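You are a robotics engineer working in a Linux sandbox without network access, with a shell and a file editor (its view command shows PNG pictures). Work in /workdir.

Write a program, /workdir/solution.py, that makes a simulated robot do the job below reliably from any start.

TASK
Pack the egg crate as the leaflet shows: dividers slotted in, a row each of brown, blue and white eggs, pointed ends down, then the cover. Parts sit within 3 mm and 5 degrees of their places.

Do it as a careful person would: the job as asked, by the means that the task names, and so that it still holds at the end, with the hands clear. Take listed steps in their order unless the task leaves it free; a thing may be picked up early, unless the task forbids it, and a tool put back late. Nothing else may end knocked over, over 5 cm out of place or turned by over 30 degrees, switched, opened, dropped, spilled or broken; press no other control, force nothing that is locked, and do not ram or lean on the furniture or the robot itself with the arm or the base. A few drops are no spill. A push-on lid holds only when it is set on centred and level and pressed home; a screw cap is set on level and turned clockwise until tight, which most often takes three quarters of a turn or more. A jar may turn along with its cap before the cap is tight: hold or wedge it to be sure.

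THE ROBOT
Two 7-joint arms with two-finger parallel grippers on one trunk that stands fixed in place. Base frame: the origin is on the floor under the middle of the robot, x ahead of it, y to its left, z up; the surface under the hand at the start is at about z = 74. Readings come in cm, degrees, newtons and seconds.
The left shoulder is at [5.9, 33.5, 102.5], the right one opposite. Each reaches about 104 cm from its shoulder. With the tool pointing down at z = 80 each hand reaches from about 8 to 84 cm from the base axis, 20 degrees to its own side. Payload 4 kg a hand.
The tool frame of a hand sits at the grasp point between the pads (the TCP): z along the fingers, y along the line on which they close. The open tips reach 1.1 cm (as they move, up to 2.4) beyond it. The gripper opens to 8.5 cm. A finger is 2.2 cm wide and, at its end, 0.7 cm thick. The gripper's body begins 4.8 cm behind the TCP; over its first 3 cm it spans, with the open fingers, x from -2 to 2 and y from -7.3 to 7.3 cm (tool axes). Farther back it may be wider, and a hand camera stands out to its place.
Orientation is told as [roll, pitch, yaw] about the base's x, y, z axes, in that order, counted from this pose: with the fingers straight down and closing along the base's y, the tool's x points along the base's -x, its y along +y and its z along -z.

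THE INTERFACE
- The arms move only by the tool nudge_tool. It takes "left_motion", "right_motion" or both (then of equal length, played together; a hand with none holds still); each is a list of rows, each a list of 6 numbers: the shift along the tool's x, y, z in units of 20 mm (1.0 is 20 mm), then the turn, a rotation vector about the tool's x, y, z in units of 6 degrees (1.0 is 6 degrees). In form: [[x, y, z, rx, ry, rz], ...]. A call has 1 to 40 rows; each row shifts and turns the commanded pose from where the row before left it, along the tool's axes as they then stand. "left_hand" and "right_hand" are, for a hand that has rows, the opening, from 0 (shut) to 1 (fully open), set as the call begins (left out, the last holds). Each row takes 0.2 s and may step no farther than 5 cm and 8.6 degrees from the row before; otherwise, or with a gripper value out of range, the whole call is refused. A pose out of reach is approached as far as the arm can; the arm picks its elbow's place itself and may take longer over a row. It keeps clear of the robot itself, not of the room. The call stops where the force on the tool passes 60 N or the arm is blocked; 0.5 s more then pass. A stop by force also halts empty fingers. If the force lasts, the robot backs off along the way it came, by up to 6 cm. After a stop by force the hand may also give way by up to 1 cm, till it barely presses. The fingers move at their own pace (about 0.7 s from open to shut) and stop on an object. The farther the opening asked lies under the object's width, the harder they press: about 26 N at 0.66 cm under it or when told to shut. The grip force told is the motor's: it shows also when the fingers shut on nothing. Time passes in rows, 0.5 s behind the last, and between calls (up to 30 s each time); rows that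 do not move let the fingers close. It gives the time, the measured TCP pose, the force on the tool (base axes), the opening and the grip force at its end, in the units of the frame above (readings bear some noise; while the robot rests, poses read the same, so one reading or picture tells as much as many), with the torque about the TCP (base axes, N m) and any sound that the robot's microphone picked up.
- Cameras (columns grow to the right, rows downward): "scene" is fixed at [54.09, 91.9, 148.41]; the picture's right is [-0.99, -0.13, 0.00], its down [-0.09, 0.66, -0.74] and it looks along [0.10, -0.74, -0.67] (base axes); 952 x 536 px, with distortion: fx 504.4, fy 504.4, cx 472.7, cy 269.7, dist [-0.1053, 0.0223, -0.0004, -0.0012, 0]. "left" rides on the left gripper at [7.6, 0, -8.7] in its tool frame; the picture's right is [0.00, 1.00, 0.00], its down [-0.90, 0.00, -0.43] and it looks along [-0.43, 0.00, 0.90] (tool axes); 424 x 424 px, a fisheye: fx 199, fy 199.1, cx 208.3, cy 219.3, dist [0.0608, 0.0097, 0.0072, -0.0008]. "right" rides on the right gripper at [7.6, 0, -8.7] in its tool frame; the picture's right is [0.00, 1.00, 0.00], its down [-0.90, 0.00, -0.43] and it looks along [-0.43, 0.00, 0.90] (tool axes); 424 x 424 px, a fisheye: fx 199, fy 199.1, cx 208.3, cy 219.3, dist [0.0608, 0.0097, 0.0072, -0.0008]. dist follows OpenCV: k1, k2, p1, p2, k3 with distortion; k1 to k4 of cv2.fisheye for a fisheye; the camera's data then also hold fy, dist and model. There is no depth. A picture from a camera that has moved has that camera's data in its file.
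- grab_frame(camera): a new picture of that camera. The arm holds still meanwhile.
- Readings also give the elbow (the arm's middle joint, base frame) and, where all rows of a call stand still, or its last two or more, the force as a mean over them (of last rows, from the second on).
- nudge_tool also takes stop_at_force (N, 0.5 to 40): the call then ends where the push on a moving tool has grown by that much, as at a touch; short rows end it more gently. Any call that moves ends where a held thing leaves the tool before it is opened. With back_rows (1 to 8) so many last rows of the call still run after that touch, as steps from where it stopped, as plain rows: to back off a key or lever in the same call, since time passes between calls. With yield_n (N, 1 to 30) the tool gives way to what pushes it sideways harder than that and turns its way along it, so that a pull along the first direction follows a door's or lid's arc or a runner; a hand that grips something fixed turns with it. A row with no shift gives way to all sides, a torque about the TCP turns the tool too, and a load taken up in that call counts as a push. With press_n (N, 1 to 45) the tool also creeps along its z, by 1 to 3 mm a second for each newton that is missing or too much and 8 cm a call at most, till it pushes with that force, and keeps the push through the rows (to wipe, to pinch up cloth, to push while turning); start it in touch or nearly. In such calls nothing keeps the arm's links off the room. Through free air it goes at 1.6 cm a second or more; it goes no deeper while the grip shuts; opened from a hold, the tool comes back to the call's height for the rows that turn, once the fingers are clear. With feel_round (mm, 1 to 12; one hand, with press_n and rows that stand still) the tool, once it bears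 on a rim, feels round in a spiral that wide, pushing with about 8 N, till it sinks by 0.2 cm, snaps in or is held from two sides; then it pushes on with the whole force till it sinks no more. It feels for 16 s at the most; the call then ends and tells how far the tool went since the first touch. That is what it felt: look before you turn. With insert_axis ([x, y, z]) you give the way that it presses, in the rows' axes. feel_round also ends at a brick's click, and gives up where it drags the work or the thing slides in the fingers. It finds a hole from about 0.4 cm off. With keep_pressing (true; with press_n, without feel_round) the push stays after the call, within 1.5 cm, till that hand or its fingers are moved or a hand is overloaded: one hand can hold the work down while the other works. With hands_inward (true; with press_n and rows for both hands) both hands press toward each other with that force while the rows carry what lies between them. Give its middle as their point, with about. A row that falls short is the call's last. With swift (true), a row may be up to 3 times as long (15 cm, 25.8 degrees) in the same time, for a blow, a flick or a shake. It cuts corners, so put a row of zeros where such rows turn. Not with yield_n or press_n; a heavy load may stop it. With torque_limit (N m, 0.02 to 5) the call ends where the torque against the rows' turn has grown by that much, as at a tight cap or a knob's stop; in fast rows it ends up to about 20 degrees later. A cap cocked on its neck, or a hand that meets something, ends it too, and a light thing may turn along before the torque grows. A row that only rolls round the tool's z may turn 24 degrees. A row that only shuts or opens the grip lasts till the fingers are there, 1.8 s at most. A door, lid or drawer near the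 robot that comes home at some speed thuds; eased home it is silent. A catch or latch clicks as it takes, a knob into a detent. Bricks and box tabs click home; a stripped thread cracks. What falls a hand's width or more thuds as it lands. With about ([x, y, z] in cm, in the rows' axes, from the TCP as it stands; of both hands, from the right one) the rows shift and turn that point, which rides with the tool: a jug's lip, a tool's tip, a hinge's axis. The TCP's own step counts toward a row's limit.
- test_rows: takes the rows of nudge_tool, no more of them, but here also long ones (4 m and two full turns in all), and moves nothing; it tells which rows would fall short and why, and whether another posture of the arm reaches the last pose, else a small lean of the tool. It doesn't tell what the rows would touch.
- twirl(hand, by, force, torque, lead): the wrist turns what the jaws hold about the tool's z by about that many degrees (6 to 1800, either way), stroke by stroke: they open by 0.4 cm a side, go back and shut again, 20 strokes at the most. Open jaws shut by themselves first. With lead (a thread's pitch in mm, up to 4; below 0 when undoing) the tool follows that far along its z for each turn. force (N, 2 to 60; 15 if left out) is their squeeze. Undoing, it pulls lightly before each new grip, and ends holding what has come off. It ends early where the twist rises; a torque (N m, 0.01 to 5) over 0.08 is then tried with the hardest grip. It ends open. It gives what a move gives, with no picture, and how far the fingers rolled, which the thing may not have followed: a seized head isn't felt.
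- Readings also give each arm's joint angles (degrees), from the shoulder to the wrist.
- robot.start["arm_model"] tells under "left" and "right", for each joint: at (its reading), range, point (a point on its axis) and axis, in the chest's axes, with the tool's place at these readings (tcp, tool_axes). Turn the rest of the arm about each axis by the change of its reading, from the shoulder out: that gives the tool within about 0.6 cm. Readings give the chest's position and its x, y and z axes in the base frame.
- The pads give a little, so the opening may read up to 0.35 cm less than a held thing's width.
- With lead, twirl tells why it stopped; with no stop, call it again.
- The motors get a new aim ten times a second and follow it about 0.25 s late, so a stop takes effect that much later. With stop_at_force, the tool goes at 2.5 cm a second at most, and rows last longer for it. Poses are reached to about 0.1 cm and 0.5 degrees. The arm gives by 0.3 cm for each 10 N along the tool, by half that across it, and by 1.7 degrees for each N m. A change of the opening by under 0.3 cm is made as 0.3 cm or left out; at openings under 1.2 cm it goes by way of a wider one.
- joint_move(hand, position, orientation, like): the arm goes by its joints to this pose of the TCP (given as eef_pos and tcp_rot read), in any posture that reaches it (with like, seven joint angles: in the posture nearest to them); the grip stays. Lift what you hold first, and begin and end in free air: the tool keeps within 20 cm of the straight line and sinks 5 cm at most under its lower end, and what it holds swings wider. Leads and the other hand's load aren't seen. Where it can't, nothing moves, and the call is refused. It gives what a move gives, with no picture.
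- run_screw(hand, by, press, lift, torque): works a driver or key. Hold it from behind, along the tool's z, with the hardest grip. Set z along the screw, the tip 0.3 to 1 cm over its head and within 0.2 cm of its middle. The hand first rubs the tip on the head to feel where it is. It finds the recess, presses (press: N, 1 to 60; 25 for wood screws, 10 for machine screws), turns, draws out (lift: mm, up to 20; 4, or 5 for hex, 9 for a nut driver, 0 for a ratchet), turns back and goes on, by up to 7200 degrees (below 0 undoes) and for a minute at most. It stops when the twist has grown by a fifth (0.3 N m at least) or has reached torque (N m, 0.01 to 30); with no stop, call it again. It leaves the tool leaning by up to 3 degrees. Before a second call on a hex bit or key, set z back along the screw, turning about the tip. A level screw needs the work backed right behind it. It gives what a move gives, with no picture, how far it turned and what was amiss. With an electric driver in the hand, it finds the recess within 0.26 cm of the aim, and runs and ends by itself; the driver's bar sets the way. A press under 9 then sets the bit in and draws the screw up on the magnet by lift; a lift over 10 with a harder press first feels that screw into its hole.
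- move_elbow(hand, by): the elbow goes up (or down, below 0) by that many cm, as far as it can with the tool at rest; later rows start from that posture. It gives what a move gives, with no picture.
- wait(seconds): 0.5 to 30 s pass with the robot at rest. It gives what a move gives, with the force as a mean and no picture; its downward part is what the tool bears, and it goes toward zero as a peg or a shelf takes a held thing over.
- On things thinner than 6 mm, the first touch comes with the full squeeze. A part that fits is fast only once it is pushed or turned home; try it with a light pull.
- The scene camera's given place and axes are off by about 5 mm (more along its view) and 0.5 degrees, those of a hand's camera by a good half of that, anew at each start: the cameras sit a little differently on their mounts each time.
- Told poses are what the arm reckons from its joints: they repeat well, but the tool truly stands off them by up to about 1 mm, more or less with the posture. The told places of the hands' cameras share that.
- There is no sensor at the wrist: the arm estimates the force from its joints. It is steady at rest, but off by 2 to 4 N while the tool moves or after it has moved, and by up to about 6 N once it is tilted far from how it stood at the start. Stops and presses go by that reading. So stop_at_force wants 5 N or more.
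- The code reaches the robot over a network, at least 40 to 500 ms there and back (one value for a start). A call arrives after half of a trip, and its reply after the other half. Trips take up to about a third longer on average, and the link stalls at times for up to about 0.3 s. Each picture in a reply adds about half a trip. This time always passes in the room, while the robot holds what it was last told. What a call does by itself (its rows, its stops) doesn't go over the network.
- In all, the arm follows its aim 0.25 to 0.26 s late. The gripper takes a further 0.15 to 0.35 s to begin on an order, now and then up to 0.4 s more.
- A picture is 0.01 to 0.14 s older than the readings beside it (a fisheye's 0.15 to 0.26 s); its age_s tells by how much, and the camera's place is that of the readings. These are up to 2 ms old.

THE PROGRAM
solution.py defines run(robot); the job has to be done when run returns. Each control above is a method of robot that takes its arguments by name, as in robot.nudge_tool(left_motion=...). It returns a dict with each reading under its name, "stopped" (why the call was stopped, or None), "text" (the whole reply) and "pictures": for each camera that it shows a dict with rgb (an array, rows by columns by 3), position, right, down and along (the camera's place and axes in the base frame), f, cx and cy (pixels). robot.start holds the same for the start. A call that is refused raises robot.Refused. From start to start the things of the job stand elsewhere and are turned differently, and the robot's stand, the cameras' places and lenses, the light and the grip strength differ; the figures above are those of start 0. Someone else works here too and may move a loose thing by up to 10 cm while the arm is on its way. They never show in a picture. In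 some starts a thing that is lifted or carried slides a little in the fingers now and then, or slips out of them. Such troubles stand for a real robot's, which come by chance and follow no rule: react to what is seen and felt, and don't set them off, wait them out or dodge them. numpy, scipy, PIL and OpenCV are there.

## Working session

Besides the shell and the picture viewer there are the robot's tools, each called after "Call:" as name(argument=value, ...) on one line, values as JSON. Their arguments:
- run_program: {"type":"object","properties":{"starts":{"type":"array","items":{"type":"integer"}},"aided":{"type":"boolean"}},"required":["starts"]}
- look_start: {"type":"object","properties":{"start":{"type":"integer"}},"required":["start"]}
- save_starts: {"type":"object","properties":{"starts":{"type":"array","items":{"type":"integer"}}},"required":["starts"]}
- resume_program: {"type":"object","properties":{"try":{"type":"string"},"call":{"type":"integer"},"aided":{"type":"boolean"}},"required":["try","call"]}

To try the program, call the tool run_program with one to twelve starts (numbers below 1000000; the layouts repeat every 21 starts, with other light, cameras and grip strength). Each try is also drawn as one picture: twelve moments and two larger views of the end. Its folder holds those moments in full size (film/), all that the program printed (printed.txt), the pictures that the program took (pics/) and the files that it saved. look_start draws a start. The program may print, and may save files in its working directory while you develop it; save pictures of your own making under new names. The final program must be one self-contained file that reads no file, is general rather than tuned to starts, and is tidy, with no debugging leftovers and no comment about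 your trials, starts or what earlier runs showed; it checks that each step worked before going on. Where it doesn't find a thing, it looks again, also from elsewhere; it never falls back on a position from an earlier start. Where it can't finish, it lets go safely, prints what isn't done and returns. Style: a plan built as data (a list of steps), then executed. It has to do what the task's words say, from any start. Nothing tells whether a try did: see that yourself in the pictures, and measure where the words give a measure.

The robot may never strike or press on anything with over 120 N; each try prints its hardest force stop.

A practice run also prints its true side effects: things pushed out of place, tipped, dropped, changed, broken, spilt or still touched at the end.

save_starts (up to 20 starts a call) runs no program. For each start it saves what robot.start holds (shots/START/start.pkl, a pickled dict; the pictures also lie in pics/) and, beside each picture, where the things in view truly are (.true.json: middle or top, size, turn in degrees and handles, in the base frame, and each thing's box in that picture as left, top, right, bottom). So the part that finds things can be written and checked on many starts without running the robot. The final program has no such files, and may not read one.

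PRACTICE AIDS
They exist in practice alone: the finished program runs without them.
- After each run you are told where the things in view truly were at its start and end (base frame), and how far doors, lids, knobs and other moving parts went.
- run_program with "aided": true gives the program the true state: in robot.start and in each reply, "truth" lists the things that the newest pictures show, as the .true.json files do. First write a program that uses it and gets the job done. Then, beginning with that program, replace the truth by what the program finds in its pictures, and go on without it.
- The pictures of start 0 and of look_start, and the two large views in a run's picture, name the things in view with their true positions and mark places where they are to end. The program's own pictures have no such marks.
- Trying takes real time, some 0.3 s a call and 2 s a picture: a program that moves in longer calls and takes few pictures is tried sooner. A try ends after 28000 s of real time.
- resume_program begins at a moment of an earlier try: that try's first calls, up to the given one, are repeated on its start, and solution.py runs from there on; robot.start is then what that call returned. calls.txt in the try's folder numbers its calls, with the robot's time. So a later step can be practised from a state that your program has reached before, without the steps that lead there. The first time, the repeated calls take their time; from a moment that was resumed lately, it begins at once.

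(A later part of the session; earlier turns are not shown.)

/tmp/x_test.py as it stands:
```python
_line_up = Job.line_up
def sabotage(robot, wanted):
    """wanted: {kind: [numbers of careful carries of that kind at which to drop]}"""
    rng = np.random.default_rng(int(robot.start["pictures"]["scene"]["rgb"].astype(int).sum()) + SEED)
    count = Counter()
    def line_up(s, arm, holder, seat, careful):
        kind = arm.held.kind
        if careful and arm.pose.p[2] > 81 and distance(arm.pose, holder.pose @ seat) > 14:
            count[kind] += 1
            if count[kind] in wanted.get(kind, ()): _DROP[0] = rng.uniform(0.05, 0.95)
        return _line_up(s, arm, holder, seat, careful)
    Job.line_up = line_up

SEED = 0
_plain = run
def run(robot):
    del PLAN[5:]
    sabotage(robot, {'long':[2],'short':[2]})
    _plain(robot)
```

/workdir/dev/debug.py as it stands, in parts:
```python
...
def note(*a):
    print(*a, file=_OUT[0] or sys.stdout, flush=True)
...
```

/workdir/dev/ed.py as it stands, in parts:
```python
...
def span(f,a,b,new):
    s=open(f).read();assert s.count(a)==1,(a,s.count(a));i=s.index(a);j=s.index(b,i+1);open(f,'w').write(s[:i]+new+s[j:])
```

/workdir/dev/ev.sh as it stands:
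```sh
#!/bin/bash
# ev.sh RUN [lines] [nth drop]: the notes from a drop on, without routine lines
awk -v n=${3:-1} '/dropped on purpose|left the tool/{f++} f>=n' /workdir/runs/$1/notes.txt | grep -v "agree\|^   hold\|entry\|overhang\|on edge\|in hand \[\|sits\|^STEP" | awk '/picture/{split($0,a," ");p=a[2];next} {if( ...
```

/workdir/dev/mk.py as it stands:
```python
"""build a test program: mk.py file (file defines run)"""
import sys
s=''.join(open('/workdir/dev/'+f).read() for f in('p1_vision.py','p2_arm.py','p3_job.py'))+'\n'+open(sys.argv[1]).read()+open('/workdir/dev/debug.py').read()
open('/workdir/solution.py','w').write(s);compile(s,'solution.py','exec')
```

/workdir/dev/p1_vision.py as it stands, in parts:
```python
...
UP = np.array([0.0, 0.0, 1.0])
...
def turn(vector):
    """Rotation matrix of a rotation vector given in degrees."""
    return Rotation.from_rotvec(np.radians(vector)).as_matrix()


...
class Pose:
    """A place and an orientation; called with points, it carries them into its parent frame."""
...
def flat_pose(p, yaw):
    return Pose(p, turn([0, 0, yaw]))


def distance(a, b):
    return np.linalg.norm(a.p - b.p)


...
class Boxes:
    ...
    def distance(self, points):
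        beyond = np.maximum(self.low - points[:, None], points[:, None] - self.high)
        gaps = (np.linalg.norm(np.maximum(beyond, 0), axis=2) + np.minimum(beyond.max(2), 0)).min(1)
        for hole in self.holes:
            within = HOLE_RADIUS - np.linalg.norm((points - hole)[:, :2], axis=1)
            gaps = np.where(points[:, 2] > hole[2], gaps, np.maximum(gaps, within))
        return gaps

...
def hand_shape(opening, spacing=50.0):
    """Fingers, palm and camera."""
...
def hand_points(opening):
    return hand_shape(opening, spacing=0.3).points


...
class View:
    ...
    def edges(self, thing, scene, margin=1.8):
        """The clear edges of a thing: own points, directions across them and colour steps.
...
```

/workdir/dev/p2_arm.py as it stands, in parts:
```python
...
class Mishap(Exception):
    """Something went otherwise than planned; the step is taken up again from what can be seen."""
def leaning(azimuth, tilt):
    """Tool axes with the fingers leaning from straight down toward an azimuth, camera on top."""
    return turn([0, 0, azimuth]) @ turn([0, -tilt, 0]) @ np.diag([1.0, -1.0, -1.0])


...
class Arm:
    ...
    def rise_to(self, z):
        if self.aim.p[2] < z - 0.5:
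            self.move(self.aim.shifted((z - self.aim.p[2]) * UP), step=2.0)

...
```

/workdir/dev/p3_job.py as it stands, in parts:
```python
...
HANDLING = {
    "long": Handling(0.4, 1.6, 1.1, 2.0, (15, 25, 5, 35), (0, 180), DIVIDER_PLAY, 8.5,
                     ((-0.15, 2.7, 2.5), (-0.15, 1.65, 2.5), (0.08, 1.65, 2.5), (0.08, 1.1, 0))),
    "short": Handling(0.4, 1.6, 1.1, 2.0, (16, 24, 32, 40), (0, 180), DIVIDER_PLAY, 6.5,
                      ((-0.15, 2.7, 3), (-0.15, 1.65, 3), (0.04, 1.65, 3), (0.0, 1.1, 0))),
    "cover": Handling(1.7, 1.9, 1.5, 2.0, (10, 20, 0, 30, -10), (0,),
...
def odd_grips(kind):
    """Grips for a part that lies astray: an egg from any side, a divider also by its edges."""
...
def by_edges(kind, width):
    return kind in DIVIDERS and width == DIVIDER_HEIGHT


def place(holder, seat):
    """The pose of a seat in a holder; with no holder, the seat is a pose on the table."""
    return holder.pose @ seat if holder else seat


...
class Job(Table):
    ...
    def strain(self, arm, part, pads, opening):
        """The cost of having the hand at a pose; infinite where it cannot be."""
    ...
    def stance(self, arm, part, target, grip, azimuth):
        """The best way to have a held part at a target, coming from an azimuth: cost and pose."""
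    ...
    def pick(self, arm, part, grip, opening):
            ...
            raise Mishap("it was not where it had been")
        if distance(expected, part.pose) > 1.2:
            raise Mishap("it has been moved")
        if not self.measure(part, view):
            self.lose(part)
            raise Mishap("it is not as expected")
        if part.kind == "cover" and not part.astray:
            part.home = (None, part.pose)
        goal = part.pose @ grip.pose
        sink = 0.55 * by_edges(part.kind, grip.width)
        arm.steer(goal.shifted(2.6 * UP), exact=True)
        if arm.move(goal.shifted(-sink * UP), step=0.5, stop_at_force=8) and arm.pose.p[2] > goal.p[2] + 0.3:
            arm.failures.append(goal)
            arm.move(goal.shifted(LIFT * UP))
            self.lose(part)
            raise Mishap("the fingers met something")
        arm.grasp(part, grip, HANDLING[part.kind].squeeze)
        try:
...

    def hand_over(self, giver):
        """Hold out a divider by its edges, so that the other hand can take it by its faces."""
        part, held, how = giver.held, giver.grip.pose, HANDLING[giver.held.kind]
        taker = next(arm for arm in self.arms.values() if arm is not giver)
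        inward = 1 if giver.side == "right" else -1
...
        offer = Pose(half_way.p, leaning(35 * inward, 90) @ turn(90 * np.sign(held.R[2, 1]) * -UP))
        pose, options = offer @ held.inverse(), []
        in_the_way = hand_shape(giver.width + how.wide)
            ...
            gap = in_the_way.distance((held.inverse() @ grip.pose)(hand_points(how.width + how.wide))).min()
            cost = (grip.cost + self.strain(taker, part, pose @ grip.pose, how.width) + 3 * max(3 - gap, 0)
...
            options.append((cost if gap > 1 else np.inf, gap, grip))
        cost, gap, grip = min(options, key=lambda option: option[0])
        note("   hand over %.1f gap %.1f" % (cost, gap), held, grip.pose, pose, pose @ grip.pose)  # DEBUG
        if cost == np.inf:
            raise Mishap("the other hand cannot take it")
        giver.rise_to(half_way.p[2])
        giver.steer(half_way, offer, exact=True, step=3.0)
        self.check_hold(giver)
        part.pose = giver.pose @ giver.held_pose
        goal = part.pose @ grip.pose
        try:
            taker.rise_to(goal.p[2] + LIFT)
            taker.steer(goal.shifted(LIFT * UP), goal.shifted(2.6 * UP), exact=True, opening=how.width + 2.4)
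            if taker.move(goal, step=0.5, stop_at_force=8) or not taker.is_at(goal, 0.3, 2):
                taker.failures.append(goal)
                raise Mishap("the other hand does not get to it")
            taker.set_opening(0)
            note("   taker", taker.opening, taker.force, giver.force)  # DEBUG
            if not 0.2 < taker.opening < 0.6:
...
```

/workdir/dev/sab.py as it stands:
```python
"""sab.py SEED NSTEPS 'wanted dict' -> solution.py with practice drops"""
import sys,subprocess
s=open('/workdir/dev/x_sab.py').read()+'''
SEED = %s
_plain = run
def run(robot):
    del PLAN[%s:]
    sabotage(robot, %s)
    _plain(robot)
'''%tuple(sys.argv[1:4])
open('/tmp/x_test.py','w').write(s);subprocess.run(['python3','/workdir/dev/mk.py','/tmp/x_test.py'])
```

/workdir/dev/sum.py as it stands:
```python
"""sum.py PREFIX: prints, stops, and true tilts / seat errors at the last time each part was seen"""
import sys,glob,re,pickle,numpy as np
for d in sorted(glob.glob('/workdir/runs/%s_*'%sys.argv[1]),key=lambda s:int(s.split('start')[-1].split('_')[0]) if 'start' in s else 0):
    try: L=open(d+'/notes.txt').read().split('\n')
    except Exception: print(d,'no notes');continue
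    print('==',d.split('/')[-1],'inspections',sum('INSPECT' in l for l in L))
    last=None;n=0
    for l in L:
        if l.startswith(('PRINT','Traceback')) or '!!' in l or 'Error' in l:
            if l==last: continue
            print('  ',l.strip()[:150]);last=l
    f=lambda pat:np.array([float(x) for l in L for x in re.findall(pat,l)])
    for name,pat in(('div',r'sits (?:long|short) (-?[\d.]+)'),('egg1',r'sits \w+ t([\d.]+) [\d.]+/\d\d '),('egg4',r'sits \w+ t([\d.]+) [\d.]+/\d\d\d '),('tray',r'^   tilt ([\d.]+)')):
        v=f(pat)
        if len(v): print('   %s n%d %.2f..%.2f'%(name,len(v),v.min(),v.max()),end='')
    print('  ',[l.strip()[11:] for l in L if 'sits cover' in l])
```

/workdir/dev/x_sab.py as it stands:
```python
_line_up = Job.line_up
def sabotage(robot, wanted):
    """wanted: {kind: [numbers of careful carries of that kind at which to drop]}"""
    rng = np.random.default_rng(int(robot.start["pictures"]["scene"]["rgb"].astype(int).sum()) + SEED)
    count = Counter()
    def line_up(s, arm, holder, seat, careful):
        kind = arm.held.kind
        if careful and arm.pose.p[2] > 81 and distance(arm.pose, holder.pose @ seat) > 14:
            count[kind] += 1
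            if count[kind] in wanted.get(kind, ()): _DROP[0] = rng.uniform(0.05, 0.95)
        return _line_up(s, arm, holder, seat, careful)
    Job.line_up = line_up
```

Call:
run_program(starts=[0,6,3,8,9,10], aided=true)

```text
start 0: the program ran to its end; ended at 182 s after 97 calls; force stops 0; side effects: none; picture: runs/017_start0/film.png
truly, at the start (base frame, cm): egg crate middle [70.8, 15.0, 75.7], turned -101.0 degrees; long divider middle [48.8, 28.7, 75.7], turned -67.0 degrees; long divider middle [51.9, 30.0, 75.7], turned -67.0 degrees; short divider middle [49.4, -10.1, 75.7], turned -91.0 degrees; short divider middle [52.8, -10.1, 75.7], turned -91.0 degrees; short divider middle [56.2, -10.2, 75.7], turned -91.0 degrees; white egg middle [70.5, -29.6, 77.4], turned -98.0 degrees; white egg middle [66.8, -9.7, 77.4], turned -98.0 degrees; white egg middle [77.7, -24.1, 77.4], turned -98.0 degrees; white egg middle [72.3, -16.9, 77.4], turned -98.0 degrees; blue egg middle [65.1, -22.4, 77.4], turned -98.0 degrees; blue egg middle [76.9, -30.4, 77.4], turned -98.0 degrees; blue egg middle [73.1, -10.5, 77.4], turned -98.0 degrees; blue egg middle [78.6, -17.7, 77.4], turned -98.0 degrees; brown egg middle [71.4, -23.2, 77.4], turned -98.0 degrees; brown egg middle [65.9, -16.0, 77.4], turned -98.0 degrees
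truly, at the end (base frame, cm): egg crate middle [70.9, 15.0, 75.7], turned -102.0 degrees; long divider middle [65.3, 23.7, 77.3], turned -91.0 degrees; long divider middle [73.7, 14.5, 76.5], turned -102.0 degrees; short divider middle [49.4, -10.1, 75.7], turned -91.0 degrees; short divider middle [52.8, -10.1, 75.7], turned -91.0 degrees; short divider middle [56.2, -10.2, 75.7], turned -91.0 degrees; white egg middle [70.5, -29.6, 77.4], turned -98.0 degrees; white egg middle [66.8, -9.7, 77.4], turned -98.0 degrees; white egg middle [77.7, -24.1, 77.4], turned -98.0 degrees; white egg middle [72.3, -16.9, 77.4], turned -98.0 degrees; blue egg middle [65.1, -22.4, 77.4], turned -98.0 degrees; blue egg middle [76.9, -30.4, 77.4], turned -98.0 degrees; blue egg middle [73.1, -10.5, 77.4], turned -98.0 degrees; blue egg middle [78.6, -17.7, 77.4], turned -98.0 degrees; brown egg middle [71.4, -23.2, 77.4], turned -98.0 degrees; brown egg middle [65.9, -16.0, 77.4], turned -98.0 degrees
Not done: near long divider, middle short divider, right short divider, left short divider

start 6: the program ran to its end; ended at 322 s after 195 calls; force stops 0; side effects: none; picture: runs/017_start6/film.png
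truly, at the start (base frame, cm): egg crate middle [69.4, 17.1, 75.7], turned -95.0 degrees; long divider middle [50.4, 33.0, 75.7], turned -86.0 degrees; long divider middle [53.8, 33.3, 75.7], turned -86.0 degrees; short divider middle [46.8, -10.4, 75.7], turned -79.0 degrees; short divider middle [50.1, -9.8, 75.7], turned -79.0 degrees; short divider middle [53.5, -9.2, 75.7], turned -79.0 degrees; white egg middle [67.8, -22.5, 77.4], turned -91.0 degrees; white egg middle [61.7, -3.2, 77.4], turned -91.0 degrees; white egg middle [74.3, -16.2, 77.4], turned -91.0 degrees; white egg middle [68.0, -9.7, 77.4], turned -91.0 degrees; blue egg middle [61.5, -16.0, 77.4], turned -91.0 degrees; blue egg middle [74.2, -22.6, 77.4], turned -91.0 degrees; blue egg middle [68.1, -3.3, 77.4], turned -91.0 degrees; blue egg middle [74.4, -9.8, 77.4], turned -91.0 degrees; brown egg middle [67.9, -16.1, 77.4], turned -91.0 degrees; brown egg middle [61.6, -9.6, 77.4], turned -91.0 degrees
truly, at the end (base frame, cm): egg crate middle [69.4, 17.2, 75.7], turned -95.0 degrees; long divider middle [58.9, 29.4, 74.9], turned -90.0 degrees; long divider middle [72.2, 17.0, 76.5], turned -95.0 degrees; short divider middle [46.8, -10.4, 75.7], turned -79.0 degrees; short divider middle [50.1, -9.8, 75.7], turned -79.0 degrees; short divider middle [53.5, -9.2, 75.7], turned -79.0 degrees; white egg middle [67.8, -22.5, 77.4], turned -91.0 degrees; white egg middle [61.7, -3.2, 77.4], turned -91.0 degrees; white egg middle [74.3, -16.2, 77.4], turned -91.0 degrees; white egg middle [68.0, -9.7, 77.4], turned -91.0 degrees; blue egg middle [61.5, -16.0, 77.4], turned -91.0 degrees; blue egg middle [74.2, -22.6, 77.4], turned -91.0 degrees; blue egg middle [68.1, -3.3, 77.4],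 turned -91.0 degrees; blue egg middle [74.4, -9.8, 77.4], turned -91.0 degrees; brown egg middle [67.9, -16.1, 77.4], turned -91.0 degrees; brown egg middle [61.6, -9.6, 77.4], turned -91.0 degrees
Not done: near long divider, middle short divider, right short divider, left short divider

start 3: the program ran to its end; ended at 538 s after 284 calls; force stops 0; side effects: none; picture: runs/017_start3/film.png
truly, at the start (base frame, cm): egg crate middle [72.8, 13.6, 75.7], turned -82.0 degrees; long divider middle [49.7, 30.5, 75.7], turned -107.0 degrees; long divider middle [52.9, 29.5, 75.7], turned -107.0 degrees; short divider middle [47.5, -4.9, 75.7], turned -79.0 degrees; short divider middle [50.9, -4.2, 75.7], turned -79.0 degrees; short divider middle [54.2, -3.6, 75.7], turned -79.0 degrees; white egg middle [71.1, -28.1, 77.4], turned -88.0 degrees; white egg middle [63.9, -9.1, 77.4], turned -88.0 degrees; white egg middle [77.3, -21.4, 77.4], turned -88.0 degrees; white egg middle [70.6, -15.3, 77.4], turned -88.0 degrees; blue egg middle [64.5, -21.9, 77.4], turned -88.0 degrees; blue egg middle [77.5, -27.8, 77.4], turned -88.0 degrees; blue egg middle [70.3, -8.9, 77.4], turned -88.0 degrees; blue egg middle [77.0, -15.0, 77.4], turned -88.0 degrees; brown egg middle [70.9, -21.7, 77.4], turned -88.0 degrees; brown egg middle [64.2, -15.5, 77.4], turned -88.0 degrees
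truly, at the end (base frame, cm): egg crate middle [73.0, 13.6, 75.7], turned -82.0 degrees; long divider middle [75.8, 14.0, 76.5], turned 98.0 degrees; long divider middle [70.3, 13.2, 76.5], turned 98.0 degrees; short divider middle [73.8, 8.0, 76.5], turned 8.0 degrees; short divider middle [73.1, 13.6, 76.5], turned 8.0 degrees; short divider middle [72.3, 19.1, 76.5], turned 8.0 degrees; white egg middle [71.1, -28.1, 77.4], turned -88.0 degrees; white egg middle [63.9, -9.1, 77.4], turned -88.0 degrees; white egg middle [77.3, -21.4, 77.4], turned -88.0 degrees; white egg middle [70.6, -15.3, 77.4], turned -88.0 degrees; blue egg middle [64.5, -21.9, 77.4], turned -88.0 degrees; blue egg middle [77.5, -27.8, 77.4], turned -88.0 degrees; blue egg middle [70.3, -8.9, 77.4], turned -88.0 degrees; blue egg middle [77.0, -15.0, 77.4], turned -88.0 degrees; brown egg middle [70.9, -21.7, 77.4], turned -88.0 degrees; brown egg middle [64.2, -15.5, 77.4], turned -88.0 degrees

start 8: the program ran to its end; ended at 439 s after 230 calls; force stops 0; side effects: none; picture: runs/017_start8/film.png
truly, at the start (base frame, cm): egg crate middle [70.9, 12.6, 75.7], turned -83.0 degrees; long divider middle [47.8, 37.0, 75.7], turned -94.0 degrees; long divider middle [51.2, 36.7, 75.7], turned -94.0 degrees; short divider middle [47.7, 0.4, 75.7], turned -99.0 degrees; short divider middle [51.0, -0.2, 75.7], turned -99.0 degrees; short divider middle [54.4, -0.7, 75.7], turned -99.0 degrees; white egg middle [69.8, -28.8, 77.4], turned -90.0 degrees; white egg middle [63.3, -9.6, 77.4], turned -90.0 degrees; white egg middle [76.2, -22.3, 77.4], turned -90.0 degrees; white egg middle [69.7, -16.0, 77.4], turned -90.0 degrees; blue egg middle [63.4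, -22.4, 77.4], turned -90.0 degrees; blue egg middle [76.2, -28.7, 77.4], turned -90.0 degrees; blue egg middle [69.7, -9.6, 77.4], turned -90.0 degrees; blue egg middle [76.1, -15.9, 77.4], turned -90.0 degrees; brown egg middle [69.8, -22.4, 77.4], turned -90.0 degrees; brown egg middle [63.3, -16.0, 77.4], turned -90.0 degrees
truly, at the end (base frame, cm): egg crate middle [71.0, 12.6, 75.7], turned -83.0 degrees; long divider middle [73.8, 13.0, 76.5], turned 97.0 degrees; long divider middle [68.3, 12.3, 76.5], turned -83.0 degrees; short divider middle [70.4, 18.2, 76.5], turned 7.0 degrees; short divider middle [71.1, 12.7, 76.5], turned 7.0 degrees; short divider middle [71.7, 7.1, 76.5], turned -173.0 degrees; white egg middle [69.8, -28.8, 77.4], turned -90.0 degrees; white egg middle [63.3, -9.6, 77.4], turned -90.0 degrees; white egg middle [76.2, -22.3, 77.4], turned -90.0 degrees; white egg middle [69.7, -16.0, 77.4], turned -90.0 degrees; blue egg middle [63.4, -22.4, 77.4], turned -90.0 degrees; blue egg middle [76.2, -28.7, 77.4], turned -90.0 degrees; blue egg middle [69.7, -9.6, 77.4], turned -90.0 degrees; blue egg middle [76.1, -15.9, 77.4], turned -90.0 degrees; brown egg middle [69.8, -22.4, 77.4], turned -90.0 degrees; brown egg middle [63.3, -16.0, 77.4], turned -90.0 degrees

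start 9: the program ran to its end; ended at 401 s after 242 calls; force stops 0; side effects: none; picture: runs/017_start9/film.png
truly, at the start (base frame, cm): egg crate middle [68.3, 14.3, 75.7], turned -89.0 degrees; long divider middle [45.4, 29.9, 75.7], turned -89.0 degrees; long divider middle [48.8, 30.0, 75.7], turned -89.0 degrees; short divider middle [45.2, -9.3, 75.7], turned -90.0 degrees; short divider middle [48.6, -9.3, 75.7], turned -90.0 degrees; short divider middle [52.0, -9.3, 75.7], turned -90.0 degrees; white egg middle [70.3, -25.3, 77.4], turned -84.0 degrees; white egg middle [62.0, -6.9, 77.4], turned -84.0 degrees; white egg middle [76.0, -18.3, 77.4], turned -84.0 degrees; white egg middle [69.0, -12.6, 77.4], turned -84.0 degrees; blue egg middle [63.3, -19.6, 77.4], turned -84.0 degrees; blue egg middle [76.7, -24.7, 77.4], turned -84.0 degrees; blue egg middle [68.4, -6.2, 77.4], turned -84.0 degrees; blue egg middle [75.4, -12.0, 77.4], turned -84.0 degrees; brown egg middle [69.6, -19.0, 77.4], turned -84.0 degrees; brown egg middle [62.6, -13.2, 77.4], turned -84.0 degrees
truly, at the end (base frame, cm): egg crate middle [68.3, 13.9, 75.7], turned -88.0 degrees; long divider middle [65.5, 13.8, 76.5], turned -88.0 degrees; long divider middle [71.1, 14.0, 76.5], turned -88.0 degrees; short divider middle [68.6, 8.3, 76.5], turned 2.0 degrees; short divider middle [68.3, 13.9, 76.5], turned 2.0 degrees; short divider middle [68.1, 19.5, 76.5], turned 2.0 degrees; white egg middle [70.3, -25.3, 77.4], turned -84.0 degrees; white egg middle [62.0, -6.9, 77.4], turned -84.0 degrees; white egg middle [76.0, -18.3, 77.4], turned -84.0 degrees; white egg middle [69.0, -12.6, 77.4], turned -84.0 degrees; blue egg middle [63.3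, -19.6, 77.4], turned -84.0 degrees; blue egg middle [76.7, -24.7, 77.4], turned -84.0 degrees; blue egg middle [68.4, -6.2, 77.4], turned -84.0 degrees; blue egg middle [75.4, -12.0, 77.4], turned -84.0 degrees; brown egg middle [69.6, -19.0, 77.4], turned -84.0 degrees; brown egg middle [62.6, -13.2, 77.4], turned -84.0 degrees

start 10: the program ran to its end; ended at 554 s after 292 calls; force stops 0; side effects: none; picture: runs/017_start10/film.png
truly, at the start (base frame, cm): egg crate middle [73.4, 17.1, 75.7], turned -86.0 degrees; long divider middle [49.9, 42.9, 75.7], turned -81.0 degrees; long divider middle [53.3, 43.4, 75.7], turned -81.0 degrees; short divider middle [47.1, 0.8, 75.7], turned -90.0 degrees; short divider middle [50.5, 0.8, 75.7], turned -90.0 degrees; short divider middle [53.9, 0.9, 75.7], turned -90.0 degrees; white egg middle [68.7, -28.0, 77.4], turned -96.0 degrees; white egg middle [64.4, -8.2, 77.4], turned -96.0 degrees; white egg middle [75.8, -22.4, 77.4], turned -96.0 degrees; white egg middle [70.1, -15.3, 77.4], turned -96.0 degrees; blue egg middle [63.0, -20.9, 77.4], turned -96.0 degrees; blue egg middle [75.0, -28.7, 77.4], turned -96.0 degrees; blue egg middle [70.8, -8.9, 77.4], turned -96.0 degrees; blue egg middle [76.5, -16.0, 77.4], turned -96.0 degrees; brown egg middle [69.4, -21.7, 77.4], turned -96.0 degrees; brown egg middle [63.7, -14.6, 77.4], turned -96.0 degrees
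truly, at the end (base frame, cm): egg crate middle [73.6, 16.9, 75.7], turned -85.0 degrees; long divider middle [70.8, 16.6, 76.5], turned -85.0 degrees; long divider middle [76.4, 17.1, 76.5], turned 95.0 degrees; short divider middle [74.1, 11.3, 76.5], turned -175.0 degrees; short divider middle [73.6, 16.9, 76.5], turned 5.0 degrees; short divider middle [73.2, 22.5, 76.5], turned 5.0 degrees; white egg middle [68.7, -28.0, 77.4], turned -96.0 degrees; white egg middle [64.4, -8.2, 77.4], turned -96.0 degrees; white egg middle [75.8, -22.4, 77.4], turned -96.0 degrees; white egg middle [70.1, -15.3, 77.4], turned -96.0 degrees; blue egg middle [63.0, -20.9, 77.4], turned -96.0 degrees; blue egg middle [75.0, -28.7, 77.4], turned -96.0 degrees; blue egg middle [70.8, -8.9, 77.4], turned -96.0 degrees; blue egg middle [76.5, -16.0, 77.4], turned -96.0 degrees; brown egg middle [69.4, -21.7, 77.4], turned -96.0 degrees; brown egg middle [63.7, -14.6, 77.4], turned -96.0 degrees
```

```bash
cd /workdir; dev/ev.sh 017_start0 18; echo; dev/ev.sh 017_start6 30; python3 dev/sum.py 017 | grep -v "force on the tool\|div n" | cut -c1-110 | awk '/^==/{n=0} n++<12' | tail -42
```

```text
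   !! dropped on purpose at <69.97 24.53 85.19 y-101.4 t165.1>
PRINT near long divider: it is not in the hand
[21]   recognise long evidence 0.62 <65.51 22.59 76.20 y-91.9 t161.3> score 0.37 <65.43 23.83 77.44 y-91.3 t58.5> [-0.05  0.36  0.37  0.11  0.06]
   notch lead 27.9
[22]PRINT near long divider: it is out of reach
[26]   recognise long evidence 0.64 <65.40 23.59 77.31 y-90.8 t26.3> score 0.44 <65.40 23.77 77.46 y-91.5 t89.0> [0.03 0.44 0.34 0.25 0.03]
   notch lead 32.8
   option 19.39 right turn 180 grip 5.8 <1.83 -2.58 0.00 y-30.0 t90.0> (3.4000000000000004, False) <65.48 25.22 80.27 y87.9 t142.0>
[27]   measure long <65.43 23.74 77.46 y88.5 t89.0> 0.88/102 True
   hand over inf gap -2.0 <1.79 -2.23 0.00 y-30.0 t90.0> <-0.60 0.00 1.73 y0.0 t165.0> <62.32 5.78 95.00 y-25.0 t0.0> <61.78 6.04 96.73 y-25.0 t165.0>
PRINT near long divider: the other hand cannot take it
   hand over inf gap -2.0 <1.79 -2.23 0.00 y-30.0 t90.0> <-0.60 0.00 1.73 y0.0 t165.0> <62.32 5.78 95.00 y-25.0 t0.0> <61.78 6.04 96.73 y-25.0 t165.0>
PRINT near long divider: the other hand cannot take it
   hand over inf gap -2.0 <1.79 -2.23 0.00 y-30.0 t90.0> <-0.60 0.00 1.73 y0.0 t165.0> <62.32 5.78 95.00 y-25.0 t0.0> <61.78 6.04 96.73 y-25.0 t165.0>
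PRINT near long divider: the other hand cannot take it
   hand over inf gap -2.0 <1.79 -2.23 0.00 y-30.0 t90.0> <-0.60 0.00 1.73 y0.0 t165.0> <62.32 5.78 95.00 y-25.0 t0.0> <61.78 6.04 96.73 y-25.0 t165.0>
PRINT near long divider: the other hand cannot take it
   hand over inf gap -2.0 <1.79 -2.23 0.00 y-30.0 t90.0> <-0.60 0.00 1.73 y0.0 t165.0> <62.32 5.78 95.00 y-25.0 t0.0> <61.78 6.04 96.73 y-25.0 t165.0>

   !! dropped on purpose at <62.43 28.64 84.96 y-92.1 t165.3>
PRINT near long divider: it is not in the hand
[21]   recognise long evidence 0.55 <58.97 29.09 74.84 y-89.5 t177.3> score 0.51 <58.92 29.44 74.89 y-89.6 t1.6> [0.51 0.23 0.22 0.24 0.08]
[22]PRINT near long divider: it is out of reach
[26]   recognise long evidence 0.63 <59.01 29.94 74.69 y-89.4 t6.0> score 0.23 <59.49 29.70 74.53 y-89.6 t55.1> [0.08 0.23 0.19 0.23 0.03]
   recognise long evidence 0.17 <64.03 17.33 75.22 y-93.0 t30.4> score 0.03 <50.05 32.74 76.21 y-84.4 t4.0> [-0.15 -0.03 -0.01 -0.1   0.03]
   recognise long evidence 0.16 <69.42 16.74 75.23 y-90.9 t138.7> score 0.09 <68.71 16.71 76.36 y-93.2 t55.1> [-0.06 -0.07 -0.08  0.09  0.03]
[30]   recognise long evidence 0.64 <59.04 29.90 74.58 y-89.7 t4.8> score 0.33 <58.94 29.45 74.84 y-89.9 t1.3> [0.33 0.25 0.19 0.23 0.06]
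[31]PRINT near long divider: it is out of reach
[35]   recognise long evidence 0.65 <59.05 28.96 74.56 y-89.7 t6.5> score 0.36 <58.97 29.40 74.85 y-89.8 t1.0> [ 0.36  0.29  0.1   0.19 -0.02]
[36]PRINT near long divider: it is out of reach
[40]   recognise long evidence 0.59 <59.01 29.37 74.60 y-89.7 t8.6> score 0.43 <58.88 29.42 74.92 y-89.7 t1.3> [0.43 0.24 0.17 0.24 0.06]
[41]PRINT near long divider: it is out of reach
[45]   recognise long evidence 0.63 <59.03 29.56 74.65 y-89.3 t10.0> score 0.39 <58.89 29.43 74.97 y-89.8 t1.3> [0.39 0.27 0.2  0.24 0.02]
[46]PRINT near long divider: it is out of reach
[50]   recognise long evidence 0.64 <59.07 29.80 74.60 y-89.5 t4.6> score 0.36 <58.91 29.44 74.86 y-89.8 t0.8> [0.36 0.31 0.16 0.25 0.03]
[51]PRINT near long divider: it is out of reach
[55]   recognise long evidence 0.59 <59.03 29.56 74.64 y-89.1 t4.3> score 0.43 <58.88 29.42 74.93 y-89.8 t1.2> [0.43 0.24 0.18 0.26 0.05]
[56]PRINT near long divider: it is out of reach
[60]   recognise long evidence 0.63 <59.02 29.69 74.61 y-89.5 t5.2> score 0.25 <59.56 29.58 74.32 y-89.8 t90.0> [-0.    0.25  0.19  0.23  0.07]
   recognise long evidence 0.17 <64.12 17.11 74.82 y-94.7 t19.6> score 0.07 <50.04 32.63 76.42 y-84.7 t1.1> [-0.12 -0.23 -0.15 -0.08  0.07]
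   recognise long evidence 0.16 <69.64 16.61 75.01 y-94.0 t31.2> score 0.07 <50.04 32.63 76.42 y-84.7 t1.1> [-0.04 -0.03 -0.13 -0.05  0.07]
[64]   recognise long evidence 0.64 <59.02 29.48 74.61 y-89.7 t7.5> score 0.26 <59.49 29.49 74.53 y-89.8 t55.0> [ 0.02  0.26  0.15  0.26 -0.07]
   recognise long evidence 0.18 <64.26 17.05 74.69 y-95.1 t12.5> score -0.06 <64.32 17.16 74.95 y-94.7 t55.0> [-0.16 -0.23 -0.15 -0.06 -0.07]
   recognise long evidence 0.16 <69.70 16.42 74.95 y-94.0 t140.2> score 0.18 <69.18 16.87 74.56 y-99.6 t89.6> [-0.03  0.18 -0.03 -0.04 -0.07]
[68]   recognise long evidence 0.57 <59.01 29.14 74.79 y-90.9 t28.5> score 0.49 <58.87 29.38 75.03 y-89.6 t2.2> [ 0.49  0.35  0.34  0.36 -0.06]
[72]   recognise long evidence 0.64 <59.06 29.36 74.58 y-89.4 t3.4> score 0.32 <58.89 29.42 74.82 y-89.8 t1.0> [0.32 0.3  0.09 0.24 0.05]
[73]PRINT near long divider: it is out of reach
[77]   recognise long evidence 0.65 <59.03 29.73 74.57 y-89.4 t8.0> score 0.36 <58.94 29.45 74.83 y-89.8 t1.1> [0.36 0.3  0.12 0.23 0.06]
[78]PRINT near long divider: it is out of reach
== 017_start0 inspections 0
   !! dropped on purpose at <69.97 24.53 85.19 y-101.4 t165.1>
   PRINT near long divider: it is not in the hand
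   PRINT near long divider: it is out of reach
   PRINT near long divider: the other hand cannot take it
   PRINT Stopped: gave up on the near long divider
   PRINT Not done: near long divider, middle short divider, right short divider, left short divider
== 017_start3 inspections 4
   !! dropped on purpose at <61.53 25.26 84.97 y-11.7 t165.0>
   PRINT near long divider: it is not in the hand
   !! dropped on purpose at <53.96 -0.46 84.70 y-49.9 t163.6>
   PRINT right short divider: it is not in the hand
   !! joint move from [-67.8, 64.6, -115.3, 117.5, -103.4, -84.9, 122.4]
   !! joint move to [-58.9, 10.8, -47.3, 117.7, 4.2, 30.7, 10.6]
   PRINT left short divider: it is not as expected
   PRINT The crate is packed.
== 017_start6 inspections 0
   !! dropped on purpose at <62.43 28.64 84.96 y-92.1 t165.3>
   PRINT near long divider: it is not in the hand
   PRINT near long divider: it is out of reach
   PRINT Stopped: gave up on the near long divider
   PRINT Not done: near long divider, middle short divider, right short divider, left short divider
== 017_start8 inspections 4
   !! dropped on purpose at <65.83 22.62 85.13 y-69.1 t165.0>
   PRINT near long divider: it is not in the hand
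   !! dropped on purpose at <59.77 3.30 84.92 y-42.6 t163.6>
   PRINT right short divider: it is not in the hand
   PRINT The crate is packed.
== 017_start9 inspections 3
   !! dropped on purpose at <62.72 24.18 85.05 y-88.3 t165.3>
   PRINT near long divider: it is not in the hand
   PRINT near long divider: it is not as expected
   !! dropped on purpose at <48.94 -4.83 84.62 y-68.6 t164.1>
   PRINT right short divider: it is not in the hand
   PRINT The crate is packed.
== 017_start10 inspections 4
   !! dropped on purpose at <63.75 20.01 84.79 y96.1 t165.1>
   PRINT near long divider: it is not in the hand
   PRINT near long divider: it has shifted in the fingers
   !! dropped on purpose at <60.83 7.98 84.97 y-24.1 t164.1>
   PRINT right short divider: it is not in the hand
   PRINT The crate is packed.
```

```bash
cd /workdir; python3 - <<'EOF'
import sys;sys.path.insert(0,'dev');from ed import *
span(p3,'    def hand_over(','        giver.rise_to(half_way','''    def second_grip(self, giver, taker, pose):
        """The best grip by the faces on a divider that the other hand holds out by its edges."""
        part, options = giver.held, []
        how = HANDLING[part.kind]
        in_the_way = hand_shape(giver.width + how.wide)
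        for grip, angle in itertools.product(odd_grips(part.kind), how.turns):
            grip = grip._replace(pose=flat_pose([0, 0, 0], angle) @ grip.pose)
            gap = in_the_way.distance((giver.held_pose @ grip.pose)(hand_points(how.width + how.wide))).min()
            if gap > 1 and not by_edges(part.kind, grip.width):
                cost = (grip.cost + 3 * max(3 - gap, 0) + self.strain(taker, part, pose @ grip.pose, how.width)
                        + self.stance(taker, part, place(*part.home), grip, 0)[0])
                options.append((cost, grip))
        cost, grip = min(options, key=lambda option: option[0], default=(np.inf, None))
        note("   hand over %.1f" % cost, giver.grip.pose, grip and grip.pose, pose)  # DEBUG
        if cost == np.inf:
            raise Mishap("the other hand cannot take it")
        return grip

    def hand_over(self, giver):
        """Hold out a divider upright by its edges, so that the other hand can take it by its faces."""
        part, how = giver.held, HANDLING[giver.held.kind]
        taker = next(arm for arm in self.arms.values() if arm is not giver)
        inward = 1 if giver.side == "right" else -1
        half_way = Pose([63, 3 * inward, 95], leaning(35 * inward, 30))
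        offer = Pose(half_way.p, leaning(35 * inward, 90) @ turn(-90 * np.sign(giver.held_pose.R[1, 2]) * UP))
        grip = self.second_grip(giver, taker, offer @ giver.held_pose)
''')
sub(p3,'''        part.pose = giver.pose @ giver.held_pose
        goal = part.pose @ grip.pose
''','''        goal = part.pose @ grip.pose
''')
EOF
python3 dev/sab.py 1 18 "{'brown':[2],'blue':[3],'white':[2,5]}"; dev/ev.sh 017_start9 8;  dev/ev.sh 017_start10 12; W=140 dev/ev.sh 017_start3 14 2 | tail -5; grep -B6 "left short divider: it is not as" runs/017_start3/notes.txt | cut -c1-150
```

```text
   !! dropped on purpose at <62.72 24.18 85.05 y-88.3 t165.3>
PRINT near long divider: it is not in the hand
[21]   recognise long evidence 0.51 <60.03 25.28 78.34 y-87.0 t11.9> score 0.44 <60.01 24.74 78.34 y-86.8 t9.7> [0.44 0.19 0.26 0.27 0.06]
   option 4.72 left turn 0 grip 0.0 <-0.60 -0.00 1.73 y0.0 t165.0> (2.0, True) <59.97 25.04 80.15 y-87.1 t174.6>
[22]   measure long <60.01 24.65 78.34 y-86.8 t9.7> 0.42/67 False
PRINT near long divider: it is not as expected
[26]   recognise long evidence 0.54 <60.03 24.38 78.57 y-87.2 t11.7> score 0.29 <59.93 24.72 78.47 y-87.8 t8.3> [0.29 0.19 0.13 0.22 0.01]
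   option 4.09 left turn 0 grip 0.0 <-0.60 -0.00 1.73 y0.0 t165.0> (2.0, True) <59.93 25.06 80.27 y-87.7 t173.2>
   !! dropped on purpose at <63.75 20.01 84.79 y96.1 t165.1>
PRINT near long divider: it is not in the hand
[21]   recognise long evidence 0.60 <61.19 24.11 74.85 y96.9 t3.2> score 0.64 <61.17 24.07 74.87 y96.5 t1.2> [ 0.64  0.27  0.26 -0.03  0.01]
   option 22.10 left turn 0 grip 7.8 <6.40 0.00 2.53 y0.0 t165.0> (2.0, False) <60.39 30.43 77.37 y96.9 t165.2>
[22]   measure long <61.15 24.09 74.87 y96.5 t1.2> 0.60/77 True
   rest 2.4 <0.00 -1.70 1.70 y0.0 t0.0>
[27]   back down [ 0.01 -0.01  0.  ] [ 1.3 -2.   5.5]
INSPECT
[31]   option 6.26 left turn 0 grip 0.0 <-0.60 -0.00 1.73 y0.0 t165.0> (2.0, True) <49.99 42.29 77.36 y99.3 t165.0>
[32]   measure long <49.92 42.81 75.63 y99.4 t0.0> 0.34/65 True
   .. call 115 left hand out of reach, approached as far as the arm can: row 14 (row 14: joint 4 at its end (1 is at the shoulder); short by 1.7 cm and 0.0 degrees)
[33]PRINT near long divider: it has shifted in the fingers
   !! joint move to [-58.9, 10.8, -47.3, 117.7, 4.2, 30.7, 10.6]
   rest 1.9 <0.00 -3.40 1.70 y0.0 t0.0>
[42]   back down [-0.01  0.07  0.14] [ 0.2 -0.2  6.1]
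INSPECT
[46]   option 5.16 left turn 0 grip 0.0 <-0.64 -0.00 1.74 y0.0 t164.0> (2.0, True) <47.40 -4.67 77.47 y-80.2 t164.0>
   agree short rack <50.86 -4.63 74.03 y-80.1 t0.0> 0.50/185 bare 0.00
   agree short rack <50.42 -2.10 74.03 y-80.5 t0.0> 0.25/179 bare 0.02
   agree short rack <51.02 -5.56 74.03 y-80.0 t0.0> 0.33/192 bare 0.07
   agree short rack <50.88 -4.36 74.03 y-71.4 t0.0> 0.11/140 bare 0.03
   overhang in rack inf
   measure short <54.24 -4.05 75.73 y-80.2 t0.0> 0.06/96 False
PRINT left short divider: it is not as expected
```

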